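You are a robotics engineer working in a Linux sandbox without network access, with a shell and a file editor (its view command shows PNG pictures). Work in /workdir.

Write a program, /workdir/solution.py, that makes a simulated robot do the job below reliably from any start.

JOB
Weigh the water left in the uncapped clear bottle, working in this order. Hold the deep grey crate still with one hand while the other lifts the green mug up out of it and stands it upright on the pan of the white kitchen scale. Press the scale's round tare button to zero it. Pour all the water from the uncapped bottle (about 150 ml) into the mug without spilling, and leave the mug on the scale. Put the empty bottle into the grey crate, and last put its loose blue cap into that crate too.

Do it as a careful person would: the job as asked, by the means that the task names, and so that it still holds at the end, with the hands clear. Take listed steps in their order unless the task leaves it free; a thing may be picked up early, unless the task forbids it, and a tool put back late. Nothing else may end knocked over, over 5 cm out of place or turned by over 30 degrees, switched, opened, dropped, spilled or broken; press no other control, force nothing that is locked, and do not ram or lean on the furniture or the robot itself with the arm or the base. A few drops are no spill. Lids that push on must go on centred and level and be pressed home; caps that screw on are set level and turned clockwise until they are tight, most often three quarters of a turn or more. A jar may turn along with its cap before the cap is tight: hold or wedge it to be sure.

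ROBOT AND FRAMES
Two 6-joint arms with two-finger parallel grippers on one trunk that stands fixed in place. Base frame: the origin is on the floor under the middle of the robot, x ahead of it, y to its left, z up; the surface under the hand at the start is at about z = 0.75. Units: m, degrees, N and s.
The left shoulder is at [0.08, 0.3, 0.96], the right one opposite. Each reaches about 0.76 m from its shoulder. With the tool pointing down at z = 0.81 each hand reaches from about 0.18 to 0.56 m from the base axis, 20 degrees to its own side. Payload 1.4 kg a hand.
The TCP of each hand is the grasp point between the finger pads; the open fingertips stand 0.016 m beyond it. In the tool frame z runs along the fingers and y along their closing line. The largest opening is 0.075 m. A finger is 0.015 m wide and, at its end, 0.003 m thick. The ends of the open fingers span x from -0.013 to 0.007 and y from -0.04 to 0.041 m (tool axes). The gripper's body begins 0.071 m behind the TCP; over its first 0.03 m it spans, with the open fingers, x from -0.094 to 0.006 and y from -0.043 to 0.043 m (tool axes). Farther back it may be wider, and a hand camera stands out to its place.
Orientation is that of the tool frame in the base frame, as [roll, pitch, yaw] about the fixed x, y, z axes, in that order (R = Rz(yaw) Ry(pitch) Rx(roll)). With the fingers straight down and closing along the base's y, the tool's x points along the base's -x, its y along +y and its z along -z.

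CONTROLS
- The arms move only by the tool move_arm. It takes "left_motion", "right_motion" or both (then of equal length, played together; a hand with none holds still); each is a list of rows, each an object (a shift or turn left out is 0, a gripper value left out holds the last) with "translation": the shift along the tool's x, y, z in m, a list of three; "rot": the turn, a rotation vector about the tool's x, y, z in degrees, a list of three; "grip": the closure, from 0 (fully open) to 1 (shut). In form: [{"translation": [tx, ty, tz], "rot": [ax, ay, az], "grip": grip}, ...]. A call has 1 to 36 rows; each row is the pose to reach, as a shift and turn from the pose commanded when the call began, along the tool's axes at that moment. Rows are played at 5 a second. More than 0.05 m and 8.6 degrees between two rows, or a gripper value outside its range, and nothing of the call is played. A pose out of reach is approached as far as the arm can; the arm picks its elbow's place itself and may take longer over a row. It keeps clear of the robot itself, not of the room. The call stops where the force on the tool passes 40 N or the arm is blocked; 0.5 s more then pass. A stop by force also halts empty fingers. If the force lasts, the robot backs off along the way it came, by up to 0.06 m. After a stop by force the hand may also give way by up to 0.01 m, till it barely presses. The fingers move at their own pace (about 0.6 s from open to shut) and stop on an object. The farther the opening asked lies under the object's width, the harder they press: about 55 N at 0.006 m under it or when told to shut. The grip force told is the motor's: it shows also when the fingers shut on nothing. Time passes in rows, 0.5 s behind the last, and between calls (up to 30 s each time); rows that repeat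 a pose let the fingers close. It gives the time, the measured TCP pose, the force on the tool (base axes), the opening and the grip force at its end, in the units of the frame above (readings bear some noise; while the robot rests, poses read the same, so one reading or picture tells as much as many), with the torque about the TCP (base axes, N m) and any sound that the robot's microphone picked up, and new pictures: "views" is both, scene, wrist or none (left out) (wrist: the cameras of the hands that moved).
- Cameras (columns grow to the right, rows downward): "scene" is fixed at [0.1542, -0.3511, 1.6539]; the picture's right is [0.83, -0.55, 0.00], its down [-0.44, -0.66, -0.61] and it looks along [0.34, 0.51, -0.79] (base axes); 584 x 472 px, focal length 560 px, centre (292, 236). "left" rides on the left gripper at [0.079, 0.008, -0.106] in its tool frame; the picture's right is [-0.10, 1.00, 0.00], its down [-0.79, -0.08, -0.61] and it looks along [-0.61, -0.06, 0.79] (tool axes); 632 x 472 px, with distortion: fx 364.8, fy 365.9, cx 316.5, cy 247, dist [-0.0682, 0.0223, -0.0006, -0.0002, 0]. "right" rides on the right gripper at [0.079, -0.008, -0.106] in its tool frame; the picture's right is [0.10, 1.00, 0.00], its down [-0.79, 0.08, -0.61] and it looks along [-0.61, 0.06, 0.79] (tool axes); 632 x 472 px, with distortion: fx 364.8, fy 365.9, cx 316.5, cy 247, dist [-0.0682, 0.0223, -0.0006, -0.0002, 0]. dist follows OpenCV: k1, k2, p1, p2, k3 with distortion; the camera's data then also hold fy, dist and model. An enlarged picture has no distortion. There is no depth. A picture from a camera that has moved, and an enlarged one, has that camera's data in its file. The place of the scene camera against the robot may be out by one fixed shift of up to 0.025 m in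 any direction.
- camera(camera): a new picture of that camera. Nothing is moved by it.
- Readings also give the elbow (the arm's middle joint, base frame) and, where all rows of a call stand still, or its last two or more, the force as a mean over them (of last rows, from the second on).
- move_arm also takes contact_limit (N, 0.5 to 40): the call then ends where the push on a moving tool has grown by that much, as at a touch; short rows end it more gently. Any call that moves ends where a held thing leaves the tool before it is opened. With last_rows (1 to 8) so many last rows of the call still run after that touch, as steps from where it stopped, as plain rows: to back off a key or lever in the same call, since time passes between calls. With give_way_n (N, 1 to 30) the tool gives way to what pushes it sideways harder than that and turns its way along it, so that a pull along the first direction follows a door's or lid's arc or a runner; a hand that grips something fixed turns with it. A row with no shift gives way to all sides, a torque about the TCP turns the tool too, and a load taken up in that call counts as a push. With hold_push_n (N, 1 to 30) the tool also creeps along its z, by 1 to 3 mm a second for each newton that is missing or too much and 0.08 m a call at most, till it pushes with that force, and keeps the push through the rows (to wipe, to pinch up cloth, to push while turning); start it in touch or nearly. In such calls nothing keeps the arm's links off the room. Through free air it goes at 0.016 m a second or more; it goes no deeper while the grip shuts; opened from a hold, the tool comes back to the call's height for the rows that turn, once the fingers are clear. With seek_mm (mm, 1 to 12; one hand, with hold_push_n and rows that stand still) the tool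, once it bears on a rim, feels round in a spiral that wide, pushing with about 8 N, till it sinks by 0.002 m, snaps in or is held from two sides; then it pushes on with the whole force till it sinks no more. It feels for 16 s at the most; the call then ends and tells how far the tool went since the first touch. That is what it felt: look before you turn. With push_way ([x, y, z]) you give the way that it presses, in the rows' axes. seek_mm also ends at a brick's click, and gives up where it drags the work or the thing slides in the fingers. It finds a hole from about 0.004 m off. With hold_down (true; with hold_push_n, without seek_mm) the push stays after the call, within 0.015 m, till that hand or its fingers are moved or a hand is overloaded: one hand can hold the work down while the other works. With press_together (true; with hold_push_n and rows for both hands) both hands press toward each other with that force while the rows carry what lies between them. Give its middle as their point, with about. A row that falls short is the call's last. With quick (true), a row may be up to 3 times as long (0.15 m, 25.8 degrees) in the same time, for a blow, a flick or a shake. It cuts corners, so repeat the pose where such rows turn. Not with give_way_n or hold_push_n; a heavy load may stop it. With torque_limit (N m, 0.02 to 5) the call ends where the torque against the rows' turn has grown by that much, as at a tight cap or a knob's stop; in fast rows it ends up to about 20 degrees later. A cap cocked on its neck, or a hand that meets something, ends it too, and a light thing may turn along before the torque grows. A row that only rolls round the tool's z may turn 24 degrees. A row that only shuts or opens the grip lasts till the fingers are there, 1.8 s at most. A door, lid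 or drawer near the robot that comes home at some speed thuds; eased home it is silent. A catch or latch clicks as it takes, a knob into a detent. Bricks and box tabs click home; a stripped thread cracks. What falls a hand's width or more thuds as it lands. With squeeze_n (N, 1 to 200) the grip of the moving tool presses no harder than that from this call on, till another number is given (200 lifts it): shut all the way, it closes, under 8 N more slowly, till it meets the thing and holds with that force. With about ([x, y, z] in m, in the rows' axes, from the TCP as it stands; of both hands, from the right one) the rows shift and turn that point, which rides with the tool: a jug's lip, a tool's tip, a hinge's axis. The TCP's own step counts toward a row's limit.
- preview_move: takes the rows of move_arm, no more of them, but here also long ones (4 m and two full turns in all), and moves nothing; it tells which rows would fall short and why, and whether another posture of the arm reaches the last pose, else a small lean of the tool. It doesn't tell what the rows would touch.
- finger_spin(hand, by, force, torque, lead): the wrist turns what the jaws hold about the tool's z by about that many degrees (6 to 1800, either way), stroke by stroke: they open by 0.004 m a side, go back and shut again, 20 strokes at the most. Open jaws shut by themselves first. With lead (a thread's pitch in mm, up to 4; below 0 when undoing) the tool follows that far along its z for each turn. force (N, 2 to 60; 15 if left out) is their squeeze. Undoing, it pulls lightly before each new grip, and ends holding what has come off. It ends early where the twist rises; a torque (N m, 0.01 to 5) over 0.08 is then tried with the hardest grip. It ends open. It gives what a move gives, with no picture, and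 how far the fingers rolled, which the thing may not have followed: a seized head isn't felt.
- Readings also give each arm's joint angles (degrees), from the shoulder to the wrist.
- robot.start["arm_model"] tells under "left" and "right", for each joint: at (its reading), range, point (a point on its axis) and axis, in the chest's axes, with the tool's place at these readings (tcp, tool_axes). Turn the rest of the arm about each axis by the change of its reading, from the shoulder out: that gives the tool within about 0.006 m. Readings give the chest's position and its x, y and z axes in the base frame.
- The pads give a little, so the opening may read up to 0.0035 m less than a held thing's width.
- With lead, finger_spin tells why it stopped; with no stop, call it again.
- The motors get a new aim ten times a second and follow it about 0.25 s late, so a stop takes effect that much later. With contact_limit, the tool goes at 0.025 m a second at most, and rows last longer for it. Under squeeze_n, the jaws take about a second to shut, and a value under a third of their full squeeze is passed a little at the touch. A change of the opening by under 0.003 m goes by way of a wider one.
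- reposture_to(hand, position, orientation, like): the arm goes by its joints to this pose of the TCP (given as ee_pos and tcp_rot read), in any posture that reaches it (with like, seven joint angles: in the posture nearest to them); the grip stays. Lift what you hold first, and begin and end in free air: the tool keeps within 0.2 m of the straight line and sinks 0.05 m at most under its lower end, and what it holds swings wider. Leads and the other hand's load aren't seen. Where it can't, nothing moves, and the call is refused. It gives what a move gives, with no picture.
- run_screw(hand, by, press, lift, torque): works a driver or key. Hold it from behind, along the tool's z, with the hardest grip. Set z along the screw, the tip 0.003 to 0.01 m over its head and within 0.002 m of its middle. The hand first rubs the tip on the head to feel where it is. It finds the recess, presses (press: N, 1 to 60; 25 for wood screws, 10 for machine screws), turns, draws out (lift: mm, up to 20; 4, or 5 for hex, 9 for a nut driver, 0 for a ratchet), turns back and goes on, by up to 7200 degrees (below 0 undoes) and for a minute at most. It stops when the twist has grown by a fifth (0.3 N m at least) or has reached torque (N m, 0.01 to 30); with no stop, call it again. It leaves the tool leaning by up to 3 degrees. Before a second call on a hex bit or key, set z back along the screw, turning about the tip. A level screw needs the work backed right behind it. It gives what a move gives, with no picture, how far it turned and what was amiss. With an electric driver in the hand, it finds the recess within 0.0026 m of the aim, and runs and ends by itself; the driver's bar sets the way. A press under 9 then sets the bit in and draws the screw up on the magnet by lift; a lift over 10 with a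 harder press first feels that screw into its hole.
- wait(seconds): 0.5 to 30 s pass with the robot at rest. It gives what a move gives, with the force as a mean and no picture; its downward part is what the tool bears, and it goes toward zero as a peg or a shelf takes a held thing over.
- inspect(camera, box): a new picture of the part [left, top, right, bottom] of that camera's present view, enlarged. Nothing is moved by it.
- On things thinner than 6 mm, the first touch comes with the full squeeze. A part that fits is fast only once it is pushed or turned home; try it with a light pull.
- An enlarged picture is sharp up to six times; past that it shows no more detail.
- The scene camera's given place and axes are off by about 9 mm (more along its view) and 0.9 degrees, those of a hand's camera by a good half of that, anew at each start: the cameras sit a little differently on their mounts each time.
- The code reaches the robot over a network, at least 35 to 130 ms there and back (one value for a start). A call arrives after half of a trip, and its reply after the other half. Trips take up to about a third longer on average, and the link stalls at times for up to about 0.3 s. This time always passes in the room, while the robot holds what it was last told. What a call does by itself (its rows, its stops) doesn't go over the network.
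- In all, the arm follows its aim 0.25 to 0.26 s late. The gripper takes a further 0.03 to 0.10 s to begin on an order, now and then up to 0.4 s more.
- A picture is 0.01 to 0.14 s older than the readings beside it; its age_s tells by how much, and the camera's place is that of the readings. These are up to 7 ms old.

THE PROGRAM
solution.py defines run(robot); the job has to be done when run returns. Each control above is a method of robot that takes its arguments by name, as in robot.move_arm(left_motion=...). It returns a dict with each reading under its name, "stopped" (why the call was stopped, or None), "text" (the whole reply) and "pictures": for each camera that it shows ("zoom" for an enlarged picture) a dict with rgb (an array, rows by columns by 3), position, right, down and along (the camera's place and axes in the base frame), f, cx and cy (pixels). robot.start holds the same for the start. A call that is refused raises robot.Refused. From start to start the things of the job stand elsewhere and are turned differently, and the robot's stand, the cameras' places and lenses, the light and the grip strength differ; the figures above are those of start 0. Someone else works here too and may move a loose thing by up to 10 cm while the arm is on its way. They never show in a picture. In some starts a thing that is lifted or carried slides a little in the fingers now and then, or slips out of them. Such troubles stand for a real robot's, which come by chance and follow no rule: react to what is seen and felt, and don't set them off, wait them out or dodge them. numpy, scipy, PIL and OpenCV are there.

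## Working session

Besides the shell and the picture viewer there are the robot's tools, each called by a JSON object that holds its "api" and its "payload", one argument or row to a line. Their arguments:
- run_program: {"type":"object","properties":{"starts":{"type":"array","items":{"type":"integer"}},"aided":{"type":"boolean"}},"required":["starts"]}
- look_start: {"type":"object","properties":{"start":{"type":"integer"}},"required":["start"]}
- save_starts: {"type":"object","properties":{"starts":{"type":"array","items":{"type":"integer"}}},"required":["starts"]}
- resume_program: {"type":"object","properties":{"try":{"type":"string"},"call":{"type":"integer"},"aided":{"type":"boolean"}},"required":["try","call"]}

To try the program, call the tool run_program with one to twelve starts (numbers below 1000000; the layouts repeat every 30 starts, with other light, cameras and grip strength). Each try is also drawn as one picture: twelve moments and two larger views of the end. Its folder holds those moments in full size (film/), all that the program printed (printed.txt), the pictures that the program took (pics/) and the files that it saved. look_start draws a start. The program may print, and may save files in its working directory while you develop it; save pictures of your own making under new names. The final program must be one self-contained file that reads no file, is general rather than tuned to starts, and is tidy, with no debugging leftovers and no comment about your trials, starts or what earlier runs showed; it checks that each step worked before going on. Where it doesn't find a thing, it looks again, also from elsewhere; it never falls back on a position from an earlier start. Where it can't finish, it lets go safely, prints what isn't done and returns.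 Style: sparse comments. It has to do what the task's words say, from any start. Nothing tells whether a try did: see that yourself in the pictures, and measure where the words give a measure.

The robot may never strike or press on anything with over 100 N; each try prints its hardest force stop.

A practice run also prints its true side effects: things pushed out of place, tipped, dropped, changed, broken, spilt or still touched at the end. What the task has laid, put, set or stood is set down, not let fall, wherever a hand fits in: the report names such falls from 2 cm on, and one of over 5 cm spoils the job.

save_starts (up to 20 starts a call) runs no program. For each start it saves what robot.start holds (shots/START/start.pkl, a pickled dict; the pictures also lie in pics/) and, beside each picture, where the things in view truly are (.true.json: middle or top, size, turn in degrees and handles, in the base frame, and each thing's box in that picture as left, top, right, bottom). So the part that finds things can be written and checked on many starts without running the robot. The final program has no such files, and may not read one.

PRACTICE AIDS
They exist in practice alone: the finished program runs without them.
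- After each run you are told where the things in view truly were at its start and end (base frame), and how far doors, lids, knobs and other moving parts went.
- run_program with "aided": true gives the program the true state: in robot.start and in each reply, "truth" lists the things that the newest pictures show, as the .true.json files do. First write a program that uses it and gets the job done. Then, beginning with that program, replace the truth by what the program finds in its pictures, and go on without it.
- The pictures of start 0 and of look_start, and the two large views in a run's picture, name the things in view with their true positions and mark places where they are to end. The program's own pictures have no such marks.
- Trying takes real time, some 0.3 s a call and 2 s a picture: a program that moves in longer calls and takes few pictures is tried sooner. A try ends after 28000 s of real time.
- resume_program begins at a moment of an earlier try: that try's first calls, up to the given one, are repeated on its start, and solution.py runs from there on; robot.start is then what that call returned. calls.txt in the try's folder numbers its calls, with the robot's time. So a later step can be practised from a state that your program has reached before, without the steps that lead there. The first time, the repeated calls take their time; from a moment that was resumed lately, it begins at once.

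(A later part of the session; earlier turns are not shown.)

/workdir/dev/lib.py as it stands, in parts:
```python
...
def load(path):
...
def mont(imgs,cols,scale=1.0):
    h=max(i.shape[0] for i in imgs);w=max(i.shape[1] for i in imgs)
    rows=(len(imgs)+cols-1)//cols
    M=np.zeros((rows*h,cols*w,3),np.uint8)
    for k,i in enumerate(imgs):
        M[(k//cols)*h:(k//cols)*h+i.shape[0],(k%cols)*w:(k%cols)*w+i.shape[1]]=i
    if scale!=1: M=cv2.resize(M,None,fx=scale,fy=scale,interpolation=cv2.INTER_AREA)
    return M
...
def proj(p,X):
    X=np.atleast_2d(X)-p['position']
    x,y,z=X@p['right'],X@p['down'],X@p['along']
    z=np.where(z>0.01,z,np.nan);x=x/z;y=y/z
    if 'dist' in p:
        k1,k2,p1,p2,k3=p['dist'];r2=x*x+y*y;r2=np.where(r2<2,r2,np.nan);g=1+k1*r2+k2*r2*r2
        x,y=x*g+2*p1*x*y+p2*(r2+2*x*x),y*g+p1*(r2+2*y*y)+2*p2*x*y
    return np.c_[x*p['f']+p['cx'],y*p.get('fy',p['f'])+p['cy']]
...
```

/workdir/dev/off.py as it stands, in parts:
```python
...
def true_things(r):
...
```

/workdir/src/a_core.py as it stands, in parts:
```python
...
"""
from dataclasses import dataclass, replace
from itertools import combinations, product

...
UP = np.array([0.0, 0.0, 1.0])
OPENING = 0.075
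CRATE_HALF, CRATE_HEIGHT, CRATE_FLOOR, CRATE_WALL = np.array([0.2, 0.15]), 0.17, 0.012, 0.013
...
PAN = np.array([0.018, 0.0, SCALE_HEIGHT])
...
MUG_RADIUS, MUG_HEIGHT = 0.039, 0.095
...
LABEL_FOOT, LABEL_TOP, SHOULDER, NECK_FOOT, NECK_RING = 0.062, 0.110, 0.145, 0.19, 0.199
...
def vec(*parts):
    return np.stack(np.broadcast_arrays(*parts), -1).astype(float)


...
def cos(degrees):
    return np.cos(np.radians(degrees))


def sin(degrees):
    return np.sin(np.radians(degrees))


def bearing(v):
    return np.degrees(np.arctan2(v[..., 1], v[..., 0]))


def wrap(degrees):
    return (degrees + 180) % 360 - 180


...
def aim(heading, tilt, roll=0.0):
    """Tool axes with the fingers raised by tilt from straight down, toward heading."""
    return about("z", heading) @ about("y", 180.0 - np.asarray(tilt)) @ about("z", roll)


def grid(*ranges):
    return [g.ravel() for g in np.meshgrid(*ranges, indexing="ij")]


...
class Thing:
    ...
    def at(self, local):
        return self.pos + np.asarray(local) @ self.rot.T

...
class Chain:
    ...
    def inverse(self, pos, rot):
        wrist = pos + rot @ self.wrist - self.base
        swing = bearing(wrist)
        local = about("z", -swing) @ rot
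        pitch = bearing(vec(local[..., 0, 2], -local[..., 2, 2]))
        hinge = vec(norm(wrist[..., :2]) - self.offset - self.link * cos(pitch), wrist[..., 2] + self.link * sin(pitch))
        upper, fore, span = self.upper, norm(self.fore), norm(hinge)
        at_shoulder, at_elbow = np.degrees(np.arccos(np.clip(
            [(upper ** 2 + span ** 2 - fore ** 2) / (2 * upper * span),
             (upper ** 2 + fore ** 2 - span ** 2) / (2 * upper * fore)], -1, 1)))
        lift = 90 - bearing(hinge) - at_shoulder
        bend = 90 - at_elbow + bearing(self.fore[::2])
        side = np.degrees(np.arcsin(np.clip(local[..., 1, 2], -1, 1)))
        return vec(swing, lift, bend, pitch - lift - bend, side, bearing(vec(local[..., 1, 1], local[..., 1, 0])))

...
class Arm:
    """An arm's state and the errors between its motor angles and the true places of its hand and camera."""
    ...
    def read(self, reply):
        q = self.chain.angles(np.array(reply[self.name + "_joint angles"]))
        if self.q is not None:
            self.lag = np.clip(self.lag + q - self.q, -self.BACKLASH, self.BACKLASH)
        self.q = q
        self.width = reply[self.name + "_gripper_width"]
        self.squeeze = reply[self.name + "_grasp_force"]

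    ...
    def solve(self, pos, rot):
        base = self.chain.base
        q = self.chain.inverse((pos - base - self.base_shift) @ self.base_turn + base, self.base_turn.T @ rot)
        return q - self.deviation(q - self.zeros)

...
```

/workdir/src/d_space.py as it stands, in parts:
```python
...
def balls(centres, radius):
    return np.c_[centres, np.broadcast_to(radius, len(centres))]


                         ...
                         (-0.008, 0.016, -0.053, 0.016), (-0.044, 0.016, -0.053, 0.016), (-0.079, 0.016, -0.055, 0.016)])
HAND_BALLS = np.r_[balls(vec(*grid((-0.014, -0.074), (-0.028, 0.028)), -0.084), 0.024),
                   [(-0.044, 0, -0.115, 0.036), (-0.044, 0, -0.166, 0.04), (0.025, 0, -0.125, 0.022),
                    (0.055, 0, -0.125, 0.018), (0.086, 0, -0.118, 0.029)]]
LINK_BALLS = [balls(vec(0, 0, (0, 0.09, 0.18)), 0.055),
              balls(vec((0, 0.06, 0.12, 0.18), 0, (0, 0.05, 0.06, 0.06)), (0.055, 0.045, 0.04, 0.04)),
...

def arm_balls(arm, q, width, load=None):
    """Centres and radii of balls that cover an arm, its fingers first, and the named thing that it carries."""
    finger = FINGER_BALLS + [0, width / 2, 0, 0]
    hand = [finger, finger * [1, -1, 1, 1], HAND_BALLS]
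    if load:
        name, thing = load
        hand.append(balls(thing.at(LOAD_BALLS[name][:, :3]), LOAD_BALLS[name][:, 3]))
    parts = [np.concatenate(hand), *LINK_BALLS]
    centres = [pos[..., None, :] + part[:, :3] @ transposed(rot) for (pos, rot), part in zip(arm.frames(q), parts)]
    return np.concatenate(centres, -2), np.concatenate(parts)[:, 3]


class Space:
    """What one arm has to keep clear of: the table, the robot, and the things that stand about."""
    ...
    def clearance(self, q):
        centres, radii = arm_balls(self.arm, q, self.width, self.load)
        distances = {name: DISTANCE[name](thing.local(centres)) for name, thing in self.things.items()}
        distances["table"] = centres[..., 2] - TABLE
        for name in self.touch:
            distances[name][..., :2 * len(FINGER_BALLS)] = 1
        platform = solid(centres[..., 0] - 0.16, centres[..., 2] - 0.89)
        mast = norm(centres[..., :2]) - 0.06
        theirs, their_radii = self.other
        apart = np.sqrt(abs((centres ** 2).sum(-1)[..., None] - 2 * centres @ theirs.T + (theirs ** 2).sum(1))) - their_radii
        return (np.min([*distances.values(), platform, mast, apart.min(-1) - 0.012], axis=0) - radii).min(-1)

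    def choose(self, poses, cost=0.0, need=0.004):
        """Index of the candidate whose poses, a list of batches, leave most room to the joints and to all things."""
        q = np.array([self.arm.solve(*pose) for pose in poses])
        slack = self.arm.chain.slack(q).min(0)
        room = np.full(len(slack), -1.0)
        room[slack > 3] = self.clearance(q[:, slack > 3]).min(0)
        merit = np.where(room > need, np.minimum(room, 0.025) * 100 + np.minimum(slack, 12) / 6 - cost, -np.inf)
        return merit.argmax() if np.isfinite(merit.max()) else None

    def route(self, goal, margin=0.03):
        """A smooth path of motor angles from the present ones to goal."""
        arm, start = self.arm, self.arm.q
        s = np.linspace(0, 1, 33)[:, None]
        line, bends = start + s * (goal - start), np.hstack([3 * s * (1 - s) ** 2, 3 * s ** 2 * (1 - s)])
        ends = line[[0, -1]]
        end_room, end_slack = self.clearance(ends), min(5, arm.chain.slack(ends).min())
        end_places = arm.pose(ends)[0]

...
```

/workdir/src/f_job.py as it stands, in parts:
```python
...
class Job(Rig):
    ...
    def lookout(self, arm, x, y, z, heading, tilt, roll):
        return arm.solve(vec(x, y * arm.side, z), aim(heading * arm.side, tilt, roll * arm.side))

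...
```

```bash
cd /workdir && python - <<'EOF'
s=open('src/d_space.py').read()
a=s.index('    def choose(');b=s.index('    def route(')
s=s[:a]+'''    def merit(self, places, rot):
        """For each candidate, how much room its poses leave to the joints and to all things; -inf if too little."""
        q = self.arm.solve(np.array(places), rot)
        slack = self.arm.chain.slack(q).min(0)
        room = np.zeros(len(slack))
        room[slack > 3] = self.clearance(q[:, slack > 3]).min(0)
        return np.where(room > 0.002, np.minimum(np.minimum(room / 0.025, slack / 12), 1), -np.inf)

'''+s[b:]
open('src/d_space.py','w').write(s)
s=open('src/a_core.py').read()
s=s.replace('''        wrist = pos + rot @ self.wrist - self.base
''','''        wrist = pos + rot @ self.wrist - self.base
''').replace("from dataclasses import dataclass, replace\n","from copy import copy\nfrom dataclasses import dataclass\n")
open('src/a_core.py','w').write(s)
EOF
cat > src/e_grips.py <<'EOF'


# ---------------------------------------------------------------- grips
# Each function lists candidates: the TCP's offset from the thing, the tool's axes, the way back out, and a cost.

def crate_rim(crate):
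    corner, tilt, wall = grid(np.arange(0.045, 0.16, 0.015), np.arange(25, 76, 5), (0, 1))
    local = vec(corner * wall, corner * (1 - wall), CRATE_HEIGHT - 0.012) - [*(CRATE_HALF - CRATE_WALL / 2), 0]
    return local @ crate.rot.T, aim(crate.yaw + 90 * (1 - wall), tilt), UP * 0.05, 0 * tilt


def mug_rim(mug):
    heading, tilt, side = grid(np.arange(-90, 61, 10), np.arange(25, 56, 5), (-90, 90))
    by_handle = np.maximum(70 - abs(wrap(heading + side - mug.yaw)), 0)
    offset = arc(MUG_RADIUS - 0.004, MUG_HEIGHT - 0.012, heading + side)
    return offset, aim(heading, tilt), UP * 0.06, by_handle / 30 + abs(tilt - 42) / 100


def bottle_body(bottle):
    heading, tilt, height = grid(np.arange(-40, 111, 10), np.arange(60, 86, 5), (0.09, 0.105, 0.12))
    rot = aim(heading, tilt)
    return arc(0.002, height, heading), rot, rot[..., 2] * -0.08, abs(height - 0.1) * 4 + abs(tilt - 80) / 150


def bottle_neck(bottle):
    heading, tilt = grid(np.arange(-40, 111, 10), np.arange(30, 71, 5))
    rot = aim(heading, tilt)
    return arc(-0.004, NECK_RING + 0.006, heading), rot, rot[..., 2] * -0.07, abs(tilt - 55) / 150


def fingertip(tilt):
    """The lowest edge of a tilted fingertip: how far ahead of the TCP and how far below it."""
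    return 0.016 * sin(tilt) - 0.006 * cos(tilt), 0.016 * cos(tilt) + 0.006 * sin(tilt)


def cap_sides(cap):
    heading, tilt = grid(np.arange(-110, 111, 10), np.arange(0, 46, 5))
    ahead, below = fingertip(tilt)
    rot = aim(heading, tilt)
    return arc(-ahead - 0.005, below + 0.002, heading), rot, rot[..., 2] * -0.07, tilt / 150


@dataclass
class Grip:
    name: str
    candidates: callable
    opening: float
    force: float
    widths: tuple
    touch: tuple = ()


CRATE_RIM = Grip("crate", crate_rim, 0.05, 25, (0.003, 0.025))
MUG_RIM = Grip("mug", mug_rim, 0.04, 40, (0.001, 0.02))
BOTTLE_BODY = Grip("bottle", bottle_body, OPENING, 30, (0.055, 0.068))
BOTTLE_NECK = Grip("bottle", bottle_neck, 0.06, 25, (0.02, 0.036))
CAP_SIDES = Grip("cap", cap_sides, 0.056, 20, (0.024, 0.035), ("table",))
EOF
git init -q . 2>/dev/null; mv src/e_rig.py src/f_rig.py; mv src/f_job.py src/g_job.py
cat > dev/plan0.py <<'EOF'
from dev.off import *
class Rb: pass
def layout(n):
    rb=Rb();rb.start=pickle.load(open(f'shots/{n}/start.pkl','rb'));j=Job(rb);T=[]
    for f in glob.glob(f'shots/{n}/pics/*.true.json'): T+=json.load(open(f))['things']
    j.things=true_things({'truth':T})
    for a,p in zip(j.arms,(j.SURVEY[0],j.SURVEY[1])): a.q=j.lookout(a,*p)
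    return j
def desc(rot):
    z=rot[:,2];return f"h{bearing(-rot[:,0]+z):.0f} t{np.degrees(np.arccos(-z[2])):.0f}"
EOF
cat > dev/plan1.py <<'EOF'
from dev.plan0 import *
for n in range(20):
    j=layout(n);T=j.things
    if len(T)<5: print(n,list(T));continue
    t0=time.time();L,R=j.arms;o=[]
    off,rot,back,cost=crate_rim(T['crate']);p=T['crate'].pos+off
    m=Space(R,L,T,.05,touch=('crate',)).merit([p,p+back],rot)
    for i in np.argsort(-m)[:(m>0).sum()]:
        R2=copy(R);R2.q=R.solve(p[i],rot[i]);R2.width=.01
        off2,rot2,back2,cost2=mug_rim(T['mug']);p2=T['mug'].pos+off2
        m2=Space(L,R2,T,.04,touch=('mug',)).merit([p2,p2+back2,p2+UP*.18],rot2)
        T2={k:v for k,v in T.items() if k!='mug'};p3=T['scale'].at(PAN)+off2
        m3=Space(L,R2,T2,.04).merit([p3,p3+back2],rot2)
        tilt=np.round(np.degrees(np.arccos(-rot2[:,2,2])));side=np.arange(len(tilt))%2
        best3=np.array([m3[(tilt==t)&(side==s)].max() for t,s in zip(tilt,side)])
        tot=np.minimum(np.minimum(m2,best3),m[i])-cost2;k=tot.argmax();k3=np.where((tilt==tilt[k])&(side==side[k]),m3,-9).argmax()
        o.append((tot[k],f"hold {np.round(off[i,:2],2)} {desc(rot[i])} m{m[i]:.2f} | mug {desc(rot2[k])} s{side[k]} m{m2[k]:.2f} | put {desc(rot2[k3])} m{m3[k3]:.2f}"))
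    o.sort(reverse=True);print(n,T['crate'].pos[:2],T['bottle'].pos[:2],len(o),o[0][1] if o else '',round(time.time()-t0,1))
EOF
python dev/plan1.py
```

```text
0 [0.51 0.28] [ 0.4   -0.154] 70 hold [-0.15 -0.14] h0 t75 m0.44 | mug h-40 t45 s1 m0.60 | put h-10 t45 m0.39 1.6
1 [0.51 0.28] [ 0.467 -0.151] 70 hold [-0.15 -0.14] h0 t75 m0.44 | mug h-40 t45 s1 m0.60 | put h-10 t45 m0.39 1.8
2 [0.51 0.28] [ 0.486 -0.174] 70 hold [-0.15 -0.14] h0 t75 m0.44 | mug h-40 t45 s1 m0.60 | put h-10 t45 m0.39 1.7
3 [0.51 0.23] [ 0.468 -0.207] 96 hold [-0.15 -0.14] h0 t70 m0.54 | mug h-40 t40 s1 m0.60 | put h-10 t40 m0.49 2.1
4 [0.514 0.278] [ 0.484 -0.164] 71 hold [-0.15 -0.15] h1 t70 m0.54 | mug h-40 t45 s1 m0.60 | put h0 t45 m0.51 1.6
5 [0.467 0.279] [ 0.488 -0.169] 74 hold [-0.19 -0.1 ] h90 t75 m0.44 | mug h-50 t30 s1 m0.49 | put h50 t30 m0.56 1.9
6 [0.51 0.18] [ 0.472 -0.259] 113 hold [-0.15 -0.14] h0 t70 m0.54 | mug h-40 t45 s1 m0.60 | put h-10 t45 m0.51 1.9
7 [0.51 0.23] [ 0.538 -0.226] 96 hold [-0.15 -0.14] h0 t70 m0.54 | mug h-40 t40 s1 m0.60 | put h-10 t40 m0.49 2.2
8 [0.466 0.229] [ 0.317 -0.203] 97 hold [-0.12 -0.14] h-1 t65 m0.49 | mug h-50 t35 s1 m0.41 | put h-10 t35 m0.35 2.6
9 [0.51 0.18] [ 0.443 -0.252] 113 hold [-0.15 -0.14] h0 t70 m0.54 | mug h-40 t45 s1 m0.60 | put h-10 t45 m0.51 2.5
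10 [0.56 0.28] [ 0.49 -0.17] 55 hold [-0.15 -0.14] h0 t75 m0.44 | mug h-40 t45 s1 m0.60 | put h-10 t45 m0.60 1.3
11 [0.51 0.23] [ 0.374 -0.208] 96 hold [-0.15 -0.14] h0 t70 m0.54 | mug h-40 t40 s1 m0.60 | put h-10 t40 m0.49 2.3
12 [0.46 0.18] [ 0.351 -0.27 ] 106 hold [-0.1  -0.14] h0 t70 m0.29 | mug h-40 t40 s1 m0.61 | put h0 t40 m0.31 2.6
13 [0.51 0.28] [ 0.481 -0.166] 70 hold [-0.15 -0.14] h0 t75 m0.44 | mug h-40 t45 s1 m0.60 | put h-10 t45 m0.39 1.7
14 [0.51 0.28] [ 0.397 -0.18 ] 70 hold [-0.15 -0.14] h0 t75 m0.44 | mug h-40 t45 s1 m0.60 | put h-10 t45 m0.39 1.4
15 [0.51 0.23] [ 0.398 -0.237] 96 hold [-0.15 -0.14] h0 t70 m0.54 | mug h-40 t40 s1 m0.60 | put h-10 t40 m0.49 2.2
16 [0.46 0.18] [ 0.459 -0.247] 106 hold [-0.1  -0.14] h0 t70 m0.29 | mug h-40 t40 s1 m0.60 | put h0 t40 m0.30 2.6
17 [0.56 0.18] [ 0.427 -0.251] 99 hold [-0.19 -0.1 ] h90 t75 m0.44 | mug h-90 t25 s0 m-inf | put h-90 t25 m-inf 1.5
18 [0.466 0.229] [ 0.362 -0.209] 97 hold [-0.12 -0.14] h-1 t65 m0.49 | mug h-50 t35 s1 m0.41 | put h-10 t35 m0.35 2.4
19 [0.51 0.23] [ 0.455 -0.216] 96 hold [-0.15 -0.14] h0 t70 m0.54 | mug h-40 t40 s1 m0.60 | put h-10 t40 m0.49 2.3
```

```bash
cd /workdir && cat > dev/plan2.py <<'EOF'
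from dev.plan0 import *
j=layout(int(sys.argv[1]));T=j.things;L,R=j.arms;R.q=j.lookout(R,.4,.45,1.05,0,25,0)
T2={k:v for k,v in T.items() if k!='mug'}
for what,c,sp in(('pick',T['mug'].pos,Space(L,R,T,.04,touch=('mug',))),('put',T['scale'].at(PAN),Space(L,R,T2,.04))):
  for side in(-90,90):
    print(what,side)
    H=np.arange(-90,61,10)
    print('   ',*[f'{h:6d}' for h in H])
    for t in range(20,66,5):
        q=L.solve(c+arc(.035,.083,H+side),aim(H,t));s=L.chain.slack(q);r=sp.clearance(q)
        print(t,' ',*[f'{a:3.0f}/{b*1000:<2.0f}' if a>0 and b>-.009 else '   .  ' for a,b in zip(s,r)])
EOF
python dev/plan2.py 17
```

```text
pick -90
       -90    -80    -70    -60    -50    -40    -30    -20    -10      0     10     20     30     40     50     60
20    32/15  36/15  40/15  43/8   45/3   46/1   46/2   45/4   44/4   41/8   37/15  31/4     .      .      .      .  
25    34/10  40/15  46/15  50/15  53/10  55/7   56/1   55/-3  53/-3  50/1   46/9   40/1     .      .      .      .  
30    36/5   44/13  51/15  57/15  61/15  64/4   65/-4  64/-8  62/-9  59/-4  54/4   48/-1    .      .      .      .  
35    38/-0  48/8   57/15  64/15  69/13  72/1   74/-8    .      .      .    61/-1  55/-2    .      .      .      .  
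40    40/-4  51/4   55/15  61/15  67/11  70/-2    .      .      .      .    66/-5  60/-3    .      .      .      .  
45    40/-6  46/2   51/14  57/15  64/9   64/-4    .      .      .      .    63/-7  56/-4    .      .      .      .  
50    38/-8  41/1   46/13  53/15  61/9   59/-5    .      .      .      .    60/-8  53/-5    .      .      .      .  
55    33/-8  36/0   42/13  49/15  56/8   54/-5    .      .      .      .    57/-9  49/-5    .      .      .      .  
60    28/-7  31/1   37/14  46/15  52/9   50/-5    .      .      .      .    54/-8  45/-5    .      .      .      .  
65    23/-5  26/3   33/15  42/15  48/10  46/-3    .      .      .      .    52/-6  42/-4    .      .      .      .  
pick 90
       -90    -80    -70    -60    -50    -40    -30    -20    -10      0     10     20     30     40     50     60
20     2/15  14/13  22/13  29/15  34/15  39/15  43/15  45/15  46/15  46/8   46/4   44/4   42/7   38/14  34/8   29/-8
25    10/10  22/6   30/6   37/10  43/15  48/15  52/15  54/15  55/9   55/1   54/-3  52/-3  48/1   43/9   37/3     .  
30    15/5   28/0   37/1   45/5   51/13  57/15  61/15  64/15  65/4   64/-4  62/-9  59/-8  54/-4  48/4   40/-2    .  
35    19/-0  33/-4  43/-4  52/1   58/10  64/15  68/15  71/11  74/-1    .      .      .    60/-8  52/1   43/-5    .  
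40    22/-4  37/-8  48/-7  57/-2  63/7   69/15  75/15  73/8   71/-5    .      .      .      .    53/-2  46/-8    .  
45    24/-6    .      .    54/-4  60/5   67/15  70/15  67/5   65/-7    .      .      .      .    48/-4    .      .  
50    26/-8    .      .    50/-6  56/4   64/15  64/15  61/4   59/-8    .      .      .      .    43/-5    .      .  
55    27/-8    .      .    46/-6  53/4   62/15  59/15  56/4   54/-9    .      .      .      .    39/-5    .      .  
60    28/-7    .      .    42/-5  50/4   59/15  55/15  51/5   49/-8    .      .      .      .    34/-5    .      .  
65    23/-5    .    31/-9  38/-4  47/6   55/15  49/15  45/6   44/-6    .      .      .      .    29/-3    .      .  
put -90
       -90    -80    -70    -60    -50    -40    -30    -20    -10      0     10     20     30     40     50     60
20      .      .      .      .      .      .      .      .      .      .      .      .      .      .      .      .  
25      .      .      .      .      .      .      .      .      .      .      .      .      .      .      .      .  
30      .      .      .      .      .      .      .      .      .      .      .      .      .      .      .      .  
35      .      .      .      .      .      .      .      .      .      .      .      .      .      .      .      .  
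40      .      .      .    17/6   16/15  10/15    .      .      .      .      .      .      .      .      .      .  
45      .      .      .    31/4   31/15  28/15  20/15   6/15    .      .      .      .      .      .      .      .  
50      .      .      .    42/2   42/15  39/15  33/15  24/15   6/15    .      .      .      .      .      .      .  
55      .      .      .    50/2   50/15  48/15  43/15  35/15  22/15    .      .      .      .      .      .      .  
60      .      .      .    57/3   57/15  55/15  50/15  43/15  32/15  14/15    .      .      .      .      .      .  
65      .      .      .    62/4   63/15  61/15  56/15  50/15  40/15  25/15    .      .      .      .      .      .  
put 90
       -90    -80    -70    -60    -50    -40    -30    -20    -10      0     10     20     30     40     50     60
20      .      .      .      .      .      .      .      .      .      .      .      .      .      .      .      .  
25      .      .      .      .      .      .      .      .      .      .      .      .      .      .      .      .  
30      .      .      .      .      .      .      .      .      .      .      .      .      .      .      .      .  
35      .      .      .      .      .      .      .      .      .      .      .      .      .      .      .      .  
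40      .      .      .      .      .    10/-7  16/10  17/15  14/15   5/15    .      .      .      .      .      .  
45      .      .      .      .      .    28/-9  31/9   31/15  29/15  22/15   7/15    .      .      .      .      .  
50      .      .      .      .      .      .    42/8   42/15  39/15  33/15  21/15    .      .      .      .      .  
55      .      .      .      .      .      .    50/8   50/15  47/15  41/15  31/15   8/15    .      .      .      .  
60      .      .      .      .      .      .    57/8   57/15  54/15  48/15  38/15  18/15    .      .      .      .  
65      .      .      .      .      .    61/-8  63/9   62/15  57/15  47/15  37/15  26/15    .      .      .      .  
```

```bash
cd /workdir && sed -i 's/balls(vec(0, 0, (0, 0.09, 0.18)), 0.055)/balls(vec(0, 0, (0.07, 0.13, 0.19)), 0.055)/' src/d_space.py && sed -i 's/for n in range(20):/for n in (0,3,5,6,8,10,12,17):/' dev/plan1.py && python dev/plan1.py; cat > dev/plan3.py <<'EOF'
from dev.plan0 import *
j=layout(int(sys.argv[1]));T=j.things;L,R=j.arms
T2={k:v for k,v in T.items() if k!='mug'}
a,tilt,wall,roll=grid(np.arange(.03,.3,.015),np.arange(25,91,5),(0,1),(0.,))
loc=vec(a*wall,a*(1-wall),.158)-[.1935,.1435,0];p=T['crate'].at(loc);rot=aim(90*(1-wall),tilt,roll)
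m=Space(R,L,T,.05,touch=('crate',)).merit([p,p+UP*.05],rot);o=[]
h,t,s,dx,dy=grid(np.arange(-60,31,10),np.arange(35,66,5),(-90,90),(-.02,0,.02),(-.02,0,.02))
q=L.solve(T['scale'].at(PAN+vec(dx,dy,0))+arc(.035,.083,h+s),aim(h,t));ok=L.chain.slack(q)>5
for i in np.nonzero(m>0)[0]:
    R2=copy(R);R2.q=R.solve(p[i],rot[i]);R2.width=.01
    r=np.full(len(q),-1.);r[ok]=Space(L,R2,T2,.04).clearance(q[ok]);k=r.argmax()
    o.append((round(r[k],3),round(m[i],2),round(a[i],3),wall[i],tilt[i],h[k],t[k],s[k],dx[k],dy[k]))
for x in sorted(o,reverse=True)[:10]: print(*x)
EOF
python dev/plan3.py 17
```

```text
0 [0.51 0.28] [ 0.4   -0.154] 70 hold [-0.15 -0.14] h0 t75 m0.44 | mug h-40 t45 s1 m0.74 | put h-10 t45 m0.44 1.7
3 [0.51 0.23] [ 0.468 -0.207] 96 hold [-0.15 -0.14] h0 t75 m0.44 | mug h-40 t40 s1 m0.80 | put h-10 t40 m0.49 2.0
5 [0.467 0.279] [ 0.488 -0.169] 74 hold [-0.19 -0.1 ] h90 t75 m0.44 | mug h-50 t30 s1 m0.49 | put h50 t30 m0.56 1.8
6 [0.51 0.18] [ 0.472 -0.259] 113 hold [-0.15 -0.14] h0 t70 m0.54 | mug h-40 t45 s1 m0.74 | put h-10 t45 m0.51 2.2
8 [0.466 0.229] [ 0.317 -0.203] 97 hold [-0.12 -0.14] h-1 t65 m0.49 | mug h-50 t35 s1 m0.41 | put h-10 t35 m0.35 2.3
10 [0.56 0.28] [ 0.49 -0.17] 55 hold [-0.15 -0.14] h0 t75 m0.44 | mug h-40 t45 s1 m0.74 | put h-10 t45 m0.60 0.9
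12 [0.46 0.18] [ 0.351 -0.27 ] 106 hold [-0.1  -0.14] h0 t70 m0.29 | mug h-40 t40 s1 m0.80 | put h0 t40 m0.31 2.3
17 [0.56 0.18] [ 0.427 -0.251] 99 hold [-0.19 -0.1 ] h90 t75 m0.44 | mug h-90 t25 s0 m-inf | put h-90 t25 m-inf 1.3
0.033 0.94 0.03 1 90 -20 45 90 -0.02 -0.02
0.033 0.34 0.045 1 90 10 45 90 -0.02 0.02
0.028 0.92 0.03 1 85 -10 45 90 -0.02 0.0
0.024 0.33 0.045 1 85 0 40 90 -0.02 0.02
0.022 0.91 0.03 1 80 -10 45 90 0.0 0.02
0.021 0.92 0.105 1 30 0 65 -90 0.0 -0.02
0.021 0.61 0.105 1 35 0 65 -90 0.0 -0.02
0.021 0.33 0.12 1 35 0 65 -90 0.0 -0.02
0.021 0.25 0.135 1 35 0 65 -90 0.0 -0.02
0.02 0.44 0.09 1 25 0 65 -90 -0.02 0.0
```

```bash
cd /workdir && cat > dev/plan3.py <<'EOF'
from dev.plan0 import *
for n in (0,5,6,8,10,12,17):
    j=layout(n);T=j.things;L,R=j.arms
    T2={k:v for k,v in T.items() if k!='mug'}
    a,tilt,wall,roll=grid(np.arange(.05,.3,.015),np.arange(20,86,5),(0,1),(0.,))
    loc=vec(a*wall,a*(1-wall),.161)-[.1935,.1435,0];p=T['crate'].at(loc);rot=aim(90*(1-wall),tilt,roll)
    m=Space(R,L,T,.05).merit([p,p+UP*.05],rot);o=[]
    h,t,s,dx,dy=grid(np.arange(-60,61,10),np.arange(25,66,5),(-90,90),(-.02,0,.02),(-.02,0,.02))
    q=L.solve(T['scale'].at(PAN+vec(dx,dy,0))+arc(.035,.083,h+s),aim(h,t));ok=L.chain.slack(q)>5
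    h2,t2,s2=grid(np.arange(-90,61,10),np.arange(25,66,5),(-90,90));p2=T['mug'].pos+arc(.035,.083,h2+s2);q2=L.solve(np.array([p2,p2+UP*.09,p2+UP*.18]),aim(h2,t2));ok2=L.chain.slack(q2).min(0)>5
    for i in np.nonzero(m>.3)[0]:
        R2=copy(R);R2.q=R.solve(p[i],rot[i]);R2.width=.01
        r2=np.full(len(h2),-1.);r2[ok2]=Space(L,R2,T,.04,touch=('mug',)).clearance(q2[:,ok2]).min(0)
        pk=r2.reshape(-1,9,2).max(0)[(t.astype(int)-25)//5,(s>0)*1]
        r=np.full(len(q),-1.);r[ok]=Space(L,R2,T2,.04).clearance(q[ok]);k=np.minimum(r,pk).argmax()
        o.append((round(min(r[k],pk[k]),3),round(r[k],3),round(m[i],2),round(a[i],3),wall[i],tilt[i],'put',h[k],t[k],s[k],dx[k],dy[k]))
    print(n,T['crate'].pos[:2])
    for w in(0,1):
        for x in sorted([x for x in o if x[4]==w],reverse=True)[:2]: print('   ',*x)
EOF
python dev/plan3.py
```

```text
0 [0.51 0.28]
    0.008 0.008 0.35 0.08 0 70 put -20 25 90 0.0 0.02
    0.0 0.0 0.35 0.065 0 65 put -20 25 90 0.0 0.02
    0.015 0.015 0.35 0.08 1 70 put 0 30 90 -0.02 0.02
    0.005 0.005 0.35 0.065 1 65 put 0 30 90 -0.02 0.02
5 [0.467 0.279]
    0.019 0.019 0.35 0.08 0 70 put -20 25 90 0.02 0.0
    0.014 0.014 0.35 0.065 0 65 put -10 25 90 0.02 0.02
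    0.019 0.019 0.35 0.08 1 70 put 0 35 90 0.0 0.02
    0.014 0.014 0.61 0.08 1 65 put 10 30 90 -0.02 0.02
6 [0.51 0.18]
    0.007 0.007 0.66 0.065 0 25 put 10 65 -90 -0.02 -0.02
    0.004 0.005 0.66 0.095 0 30 put 10 65 -90 -0.02 -0.02
    0.022 0.024 0.66 0.155 1 30 put 10 65 90 -0.02 -0.02
    0.022 0.024 0.37 0.185 1 35 put 0 65 90 -0.02 -0.02
8 [0.466 0.229]
    0.019 0.019 0.35 0.08 0 70 put -10 25 90 0.02 0.02
    0.015 0.015 0.37 0.065 0 65 put -20 25 90 0.02 0.02
    0.022 0.022 0.35 0.08 1 70 put 0 35 90 0.0 0.02
    0.019 0.019 0.37 0.17 1 35 put 0 65 90 -0.02 -0.02
10 [0.56 0.28]
    -0.011 -0.011 0.35 0.08 0 70 put -30 35 90 0.02 0.02
    -0.017 -0.017 0.35 0.065 0 65 put -30 35 90 0.02 0.02
    -0.003 -0.003 0.35 0.08 1 70 put -10 30 90 -0.02 0.02
    -0.01 -0.01 0.35 0.065 1 65 put -20 35 90 -0.02 0.02
12 [0.46 0.18]
    0.018 0.018 0.35 0.08 0 70 put -10 25 90 0.02 0.02
    0.014 0.014 0.35 0.065 0 65 put -20 25 90 0.02 0.02
    0.026 0.038 0.66 0.2 1 30 put -20 60 -90 -0.02 -0.02
    0.026 0.036 0.37 0.215 1 35 put -30 60 -90 -0.02 -0.02
17 [0.56 0.18]
    0.009 0.01 0.66 0.095 0 35 put 0 65 -90 0.0 -0.02
    0.008 0.013 0.66 0.08 0 30 put 0 60 -90 -0.02 -0.02
    0.018 0.018 0.66 0.11 1 30 put 20 65 90 0.0 -0.02
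    0.017 0.017 0.37 0.14 1 35 put 20 65 90 0.0 -0.02
```

```bash
cd /workdir && cat > dev/t11.py <<'EOF'
from dev.off import *
L=load('runs/004_start13');s=L[0][2];arms=[Arm(h,s) for h in('left','right')];ims=[]
def draw(p,arms):
    im=cv2.resize(p['rgb'][:,:,::-1],None,fx=1.5,fy=1.5,interpolation=cv2.INTER_CUBIC)
    for a in arms:
        c,r=arm_balls(a,a.q,a.width);uv=proj(p,c);d=(c-p['position'])@p['along']
        for u,rr,dd in list(zip(uv,r,d))[18:]:
            if np.isfinite(u).all(): cv2.circle(im,tuple(np.int32(u*1.5)),int(1.5*p['f']*rr/dd),(0,255,255),1,cv2.LINE_AA)
    return im
for n,k,r in L:
    if 'left_joint angles' in r:
        for a in arms: a.read(r)
    if 'scene' in (r.get('pictures') or {}): ims.append(draw(r['pictures']['scene'],arms))
ims=[ims[1],ims[2]]
for n in (7,16):
    s=pickle.load(open(f'shots/{n}/start.pkl','rb'));ims.append(draw(s['pictures']['scene'],[Arm(h,s) for h in('left','right')]))
cv2.imwrite('dev/a.png',mont(ims,2))
EOF
python dev/t11.py
```

```text
(no output)
```

View /workdir/dev/a.png

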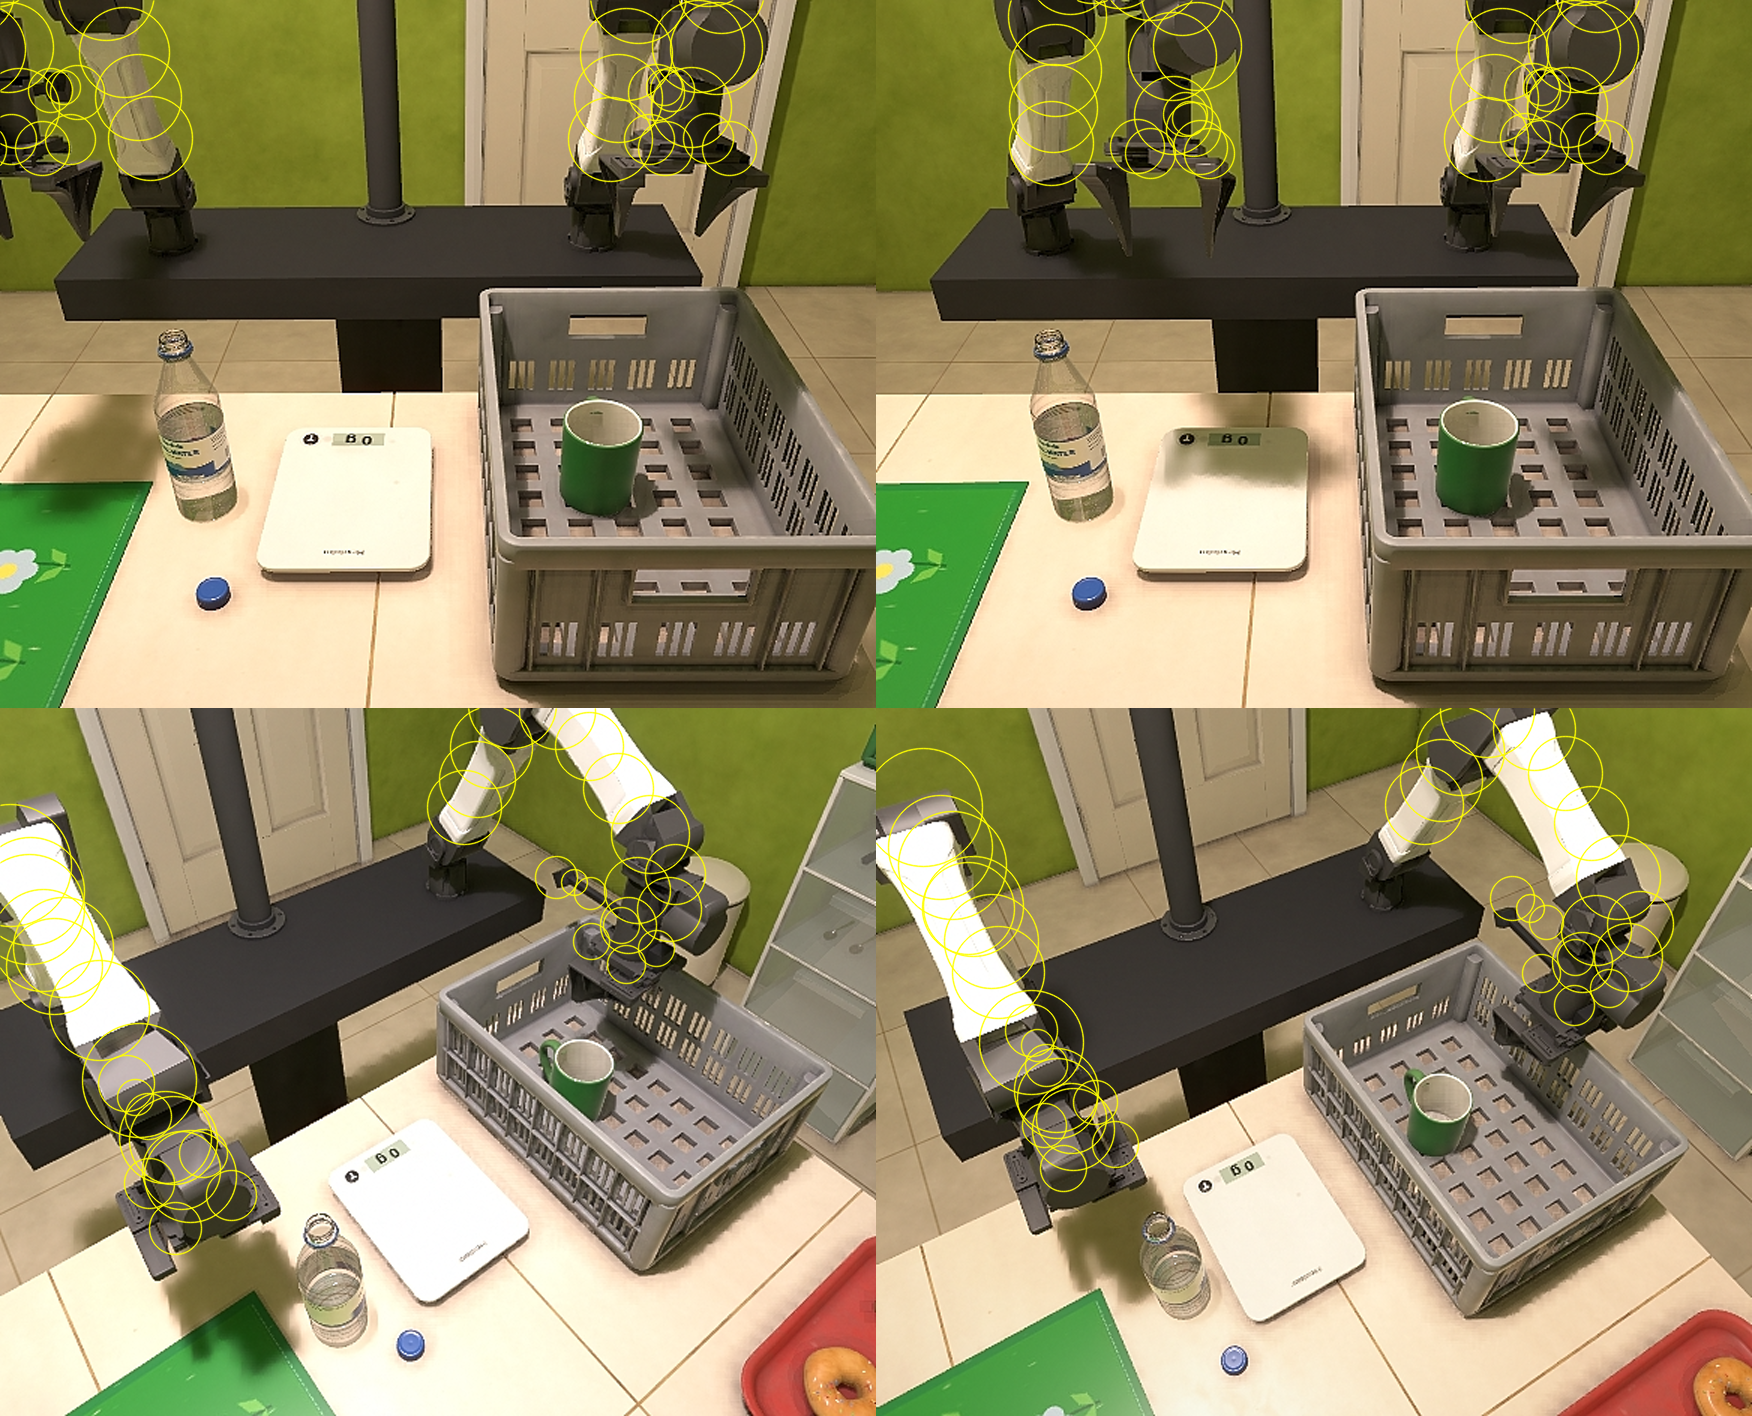

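```bash
cd /workdir && python - <<'EOF'
s=open('src/d_space.py').read()
a=s.index('HAND_BALLS =');b=s.index('def arm_balls')
s=s[:a]+'''HAND_BALLS = np.r_[balls(vec(*grid((-0.014, -0.074), (-0.026, 0.026)), -0.084), 0.023),
                   [(-0.044, 0, -0.115, 0.034), (-0.044, 0, -0.166, 0.038), (0.022, 0, -0.125, 0.018),
                    (0.055, 0, -0.125, 0.016), (0.086, 0, -0.118, 0.025)]]
LINK_BALLS = [balls(vec(0, 0, (0.07, 0.13, 0.19)), 0.045),
              balls(vec((0, 0.06, 0.11, 0.155, 0.2), 0, (0, 0.05, 0.06, 0.06, 0.06)), (0.05, 0.04, 0.036, 0.036, 0.036)),
              balls(vec((0, 0.03, 0.074), 0, (0, 0.04, 0.048)), (0.042, 0.03, 0.036))]


'''+s[b:]
s=s.replace("apart.min(-1) - 0.012","apart.min(-1) - 0.005")
open('src/d_space.py','w').write(s)
EOF
sed -i 's/np.arange(20,86,5),(0,1)/np.arange(55,86,5),(0,1)/' dev/plan3.py; python dev/plan3.py
```

```text
0 [0.51 0.28]
    0.023 0.023 0.39 0.08 0 70 put -10 25 90 0.02 0.02
    0.019 0.019 0.36 0.095 0 70 put -10 25 90 0.02 0.02
    0.031 0.031 0.39 0.08 1 70 put -10 35 90 0.0 0.0
    0.03 0.03 0.36 0.095 1 70 put 10 30 90 -0.02 0.02
5 [0.467 0.279]
    0.033 0.033 0.39 0.08 0 70 put -20 25 90 0.02 0.0
    0.033 0.033 0.36 0.095 0 70 put -20 25 90 0.02 0.0
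    0.032 0.032 0.36 0.095 1 70 put 0 25 90 -0.02 0.0
    0.03 0.032 0.39 0.08 1 70 put 0 30 90 -0.02 0.0
6 [0.51 0.18]
    0.011 0.011 0.39 0.08 0 70 put -20 30 90 0.02 0.02
    0.006 0.006 0.35 0.065 0 65 put -20 30 90 0.02 0.02
    0.019 0.019 0.39 0.08 1 70 put 0 35 90 -0.02 0.02
    0.016 0.016 0.35 0.065 1 65 put -10 35 90 -0.02 0.02
8 [0.466 0.229]
    0.03 0.03 0.39 0.08 0 70 put -10 25 90 0.02 0.02
    0.03 0.03 0.35 0.095 0 70 put -10 25 90 0.02 0.02
    0.03 0.032 0.39 0.08 1 70 put 0 30 90 -0.02 0.0
    0.03 0.031 0.65 0.08 1 65 put 0 30 90 0.0 0.02
10 [0.56 0.28]
    -0.0 -0.0 0.39 0.08 0 70 put -20 30 90 0.02 0.02
    -0.002 -0.002 0.36 0.095 0 70 put 20 25 90 -0.02 0.0
    0.017 0.017 0.39 0.08 1 70 put 0 30 90 -0.02 0.02
    0.014 0.014 0.36 0.095 1 70 put 0 30 90 -0.02 0.02
12 [0.46 0.18]
    0.031 0.031 0.39 0.08 0 70 put -10 25 90 0.02 0.02
    0.027 0.027 0.36 0.095 0 70 put -10 25 90 0.02 0.02
    0.031 0.031 0.39 0.08 1 70 put -10 35 90 -0.02 0.0
    0.031 0.031 0.36 0.095 1 70 put -10 35 90 0.0 0.0
17 [0.56 0.18]
    -0.005 -0.005 0.39 0.08 0 70 put -40 45 90 0.02 0.0
    -0.006 -0.006 0.35 0.065 0 65 put -40 45 90 0.02 0.0
    -0.003 -0.003 0.39 0.08 1 70 put -20 40 90 -0.02 0.02
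    -0.006 -0.006 0.35 0.065 1 65 put -30 40 90 -0.02 0.02
```

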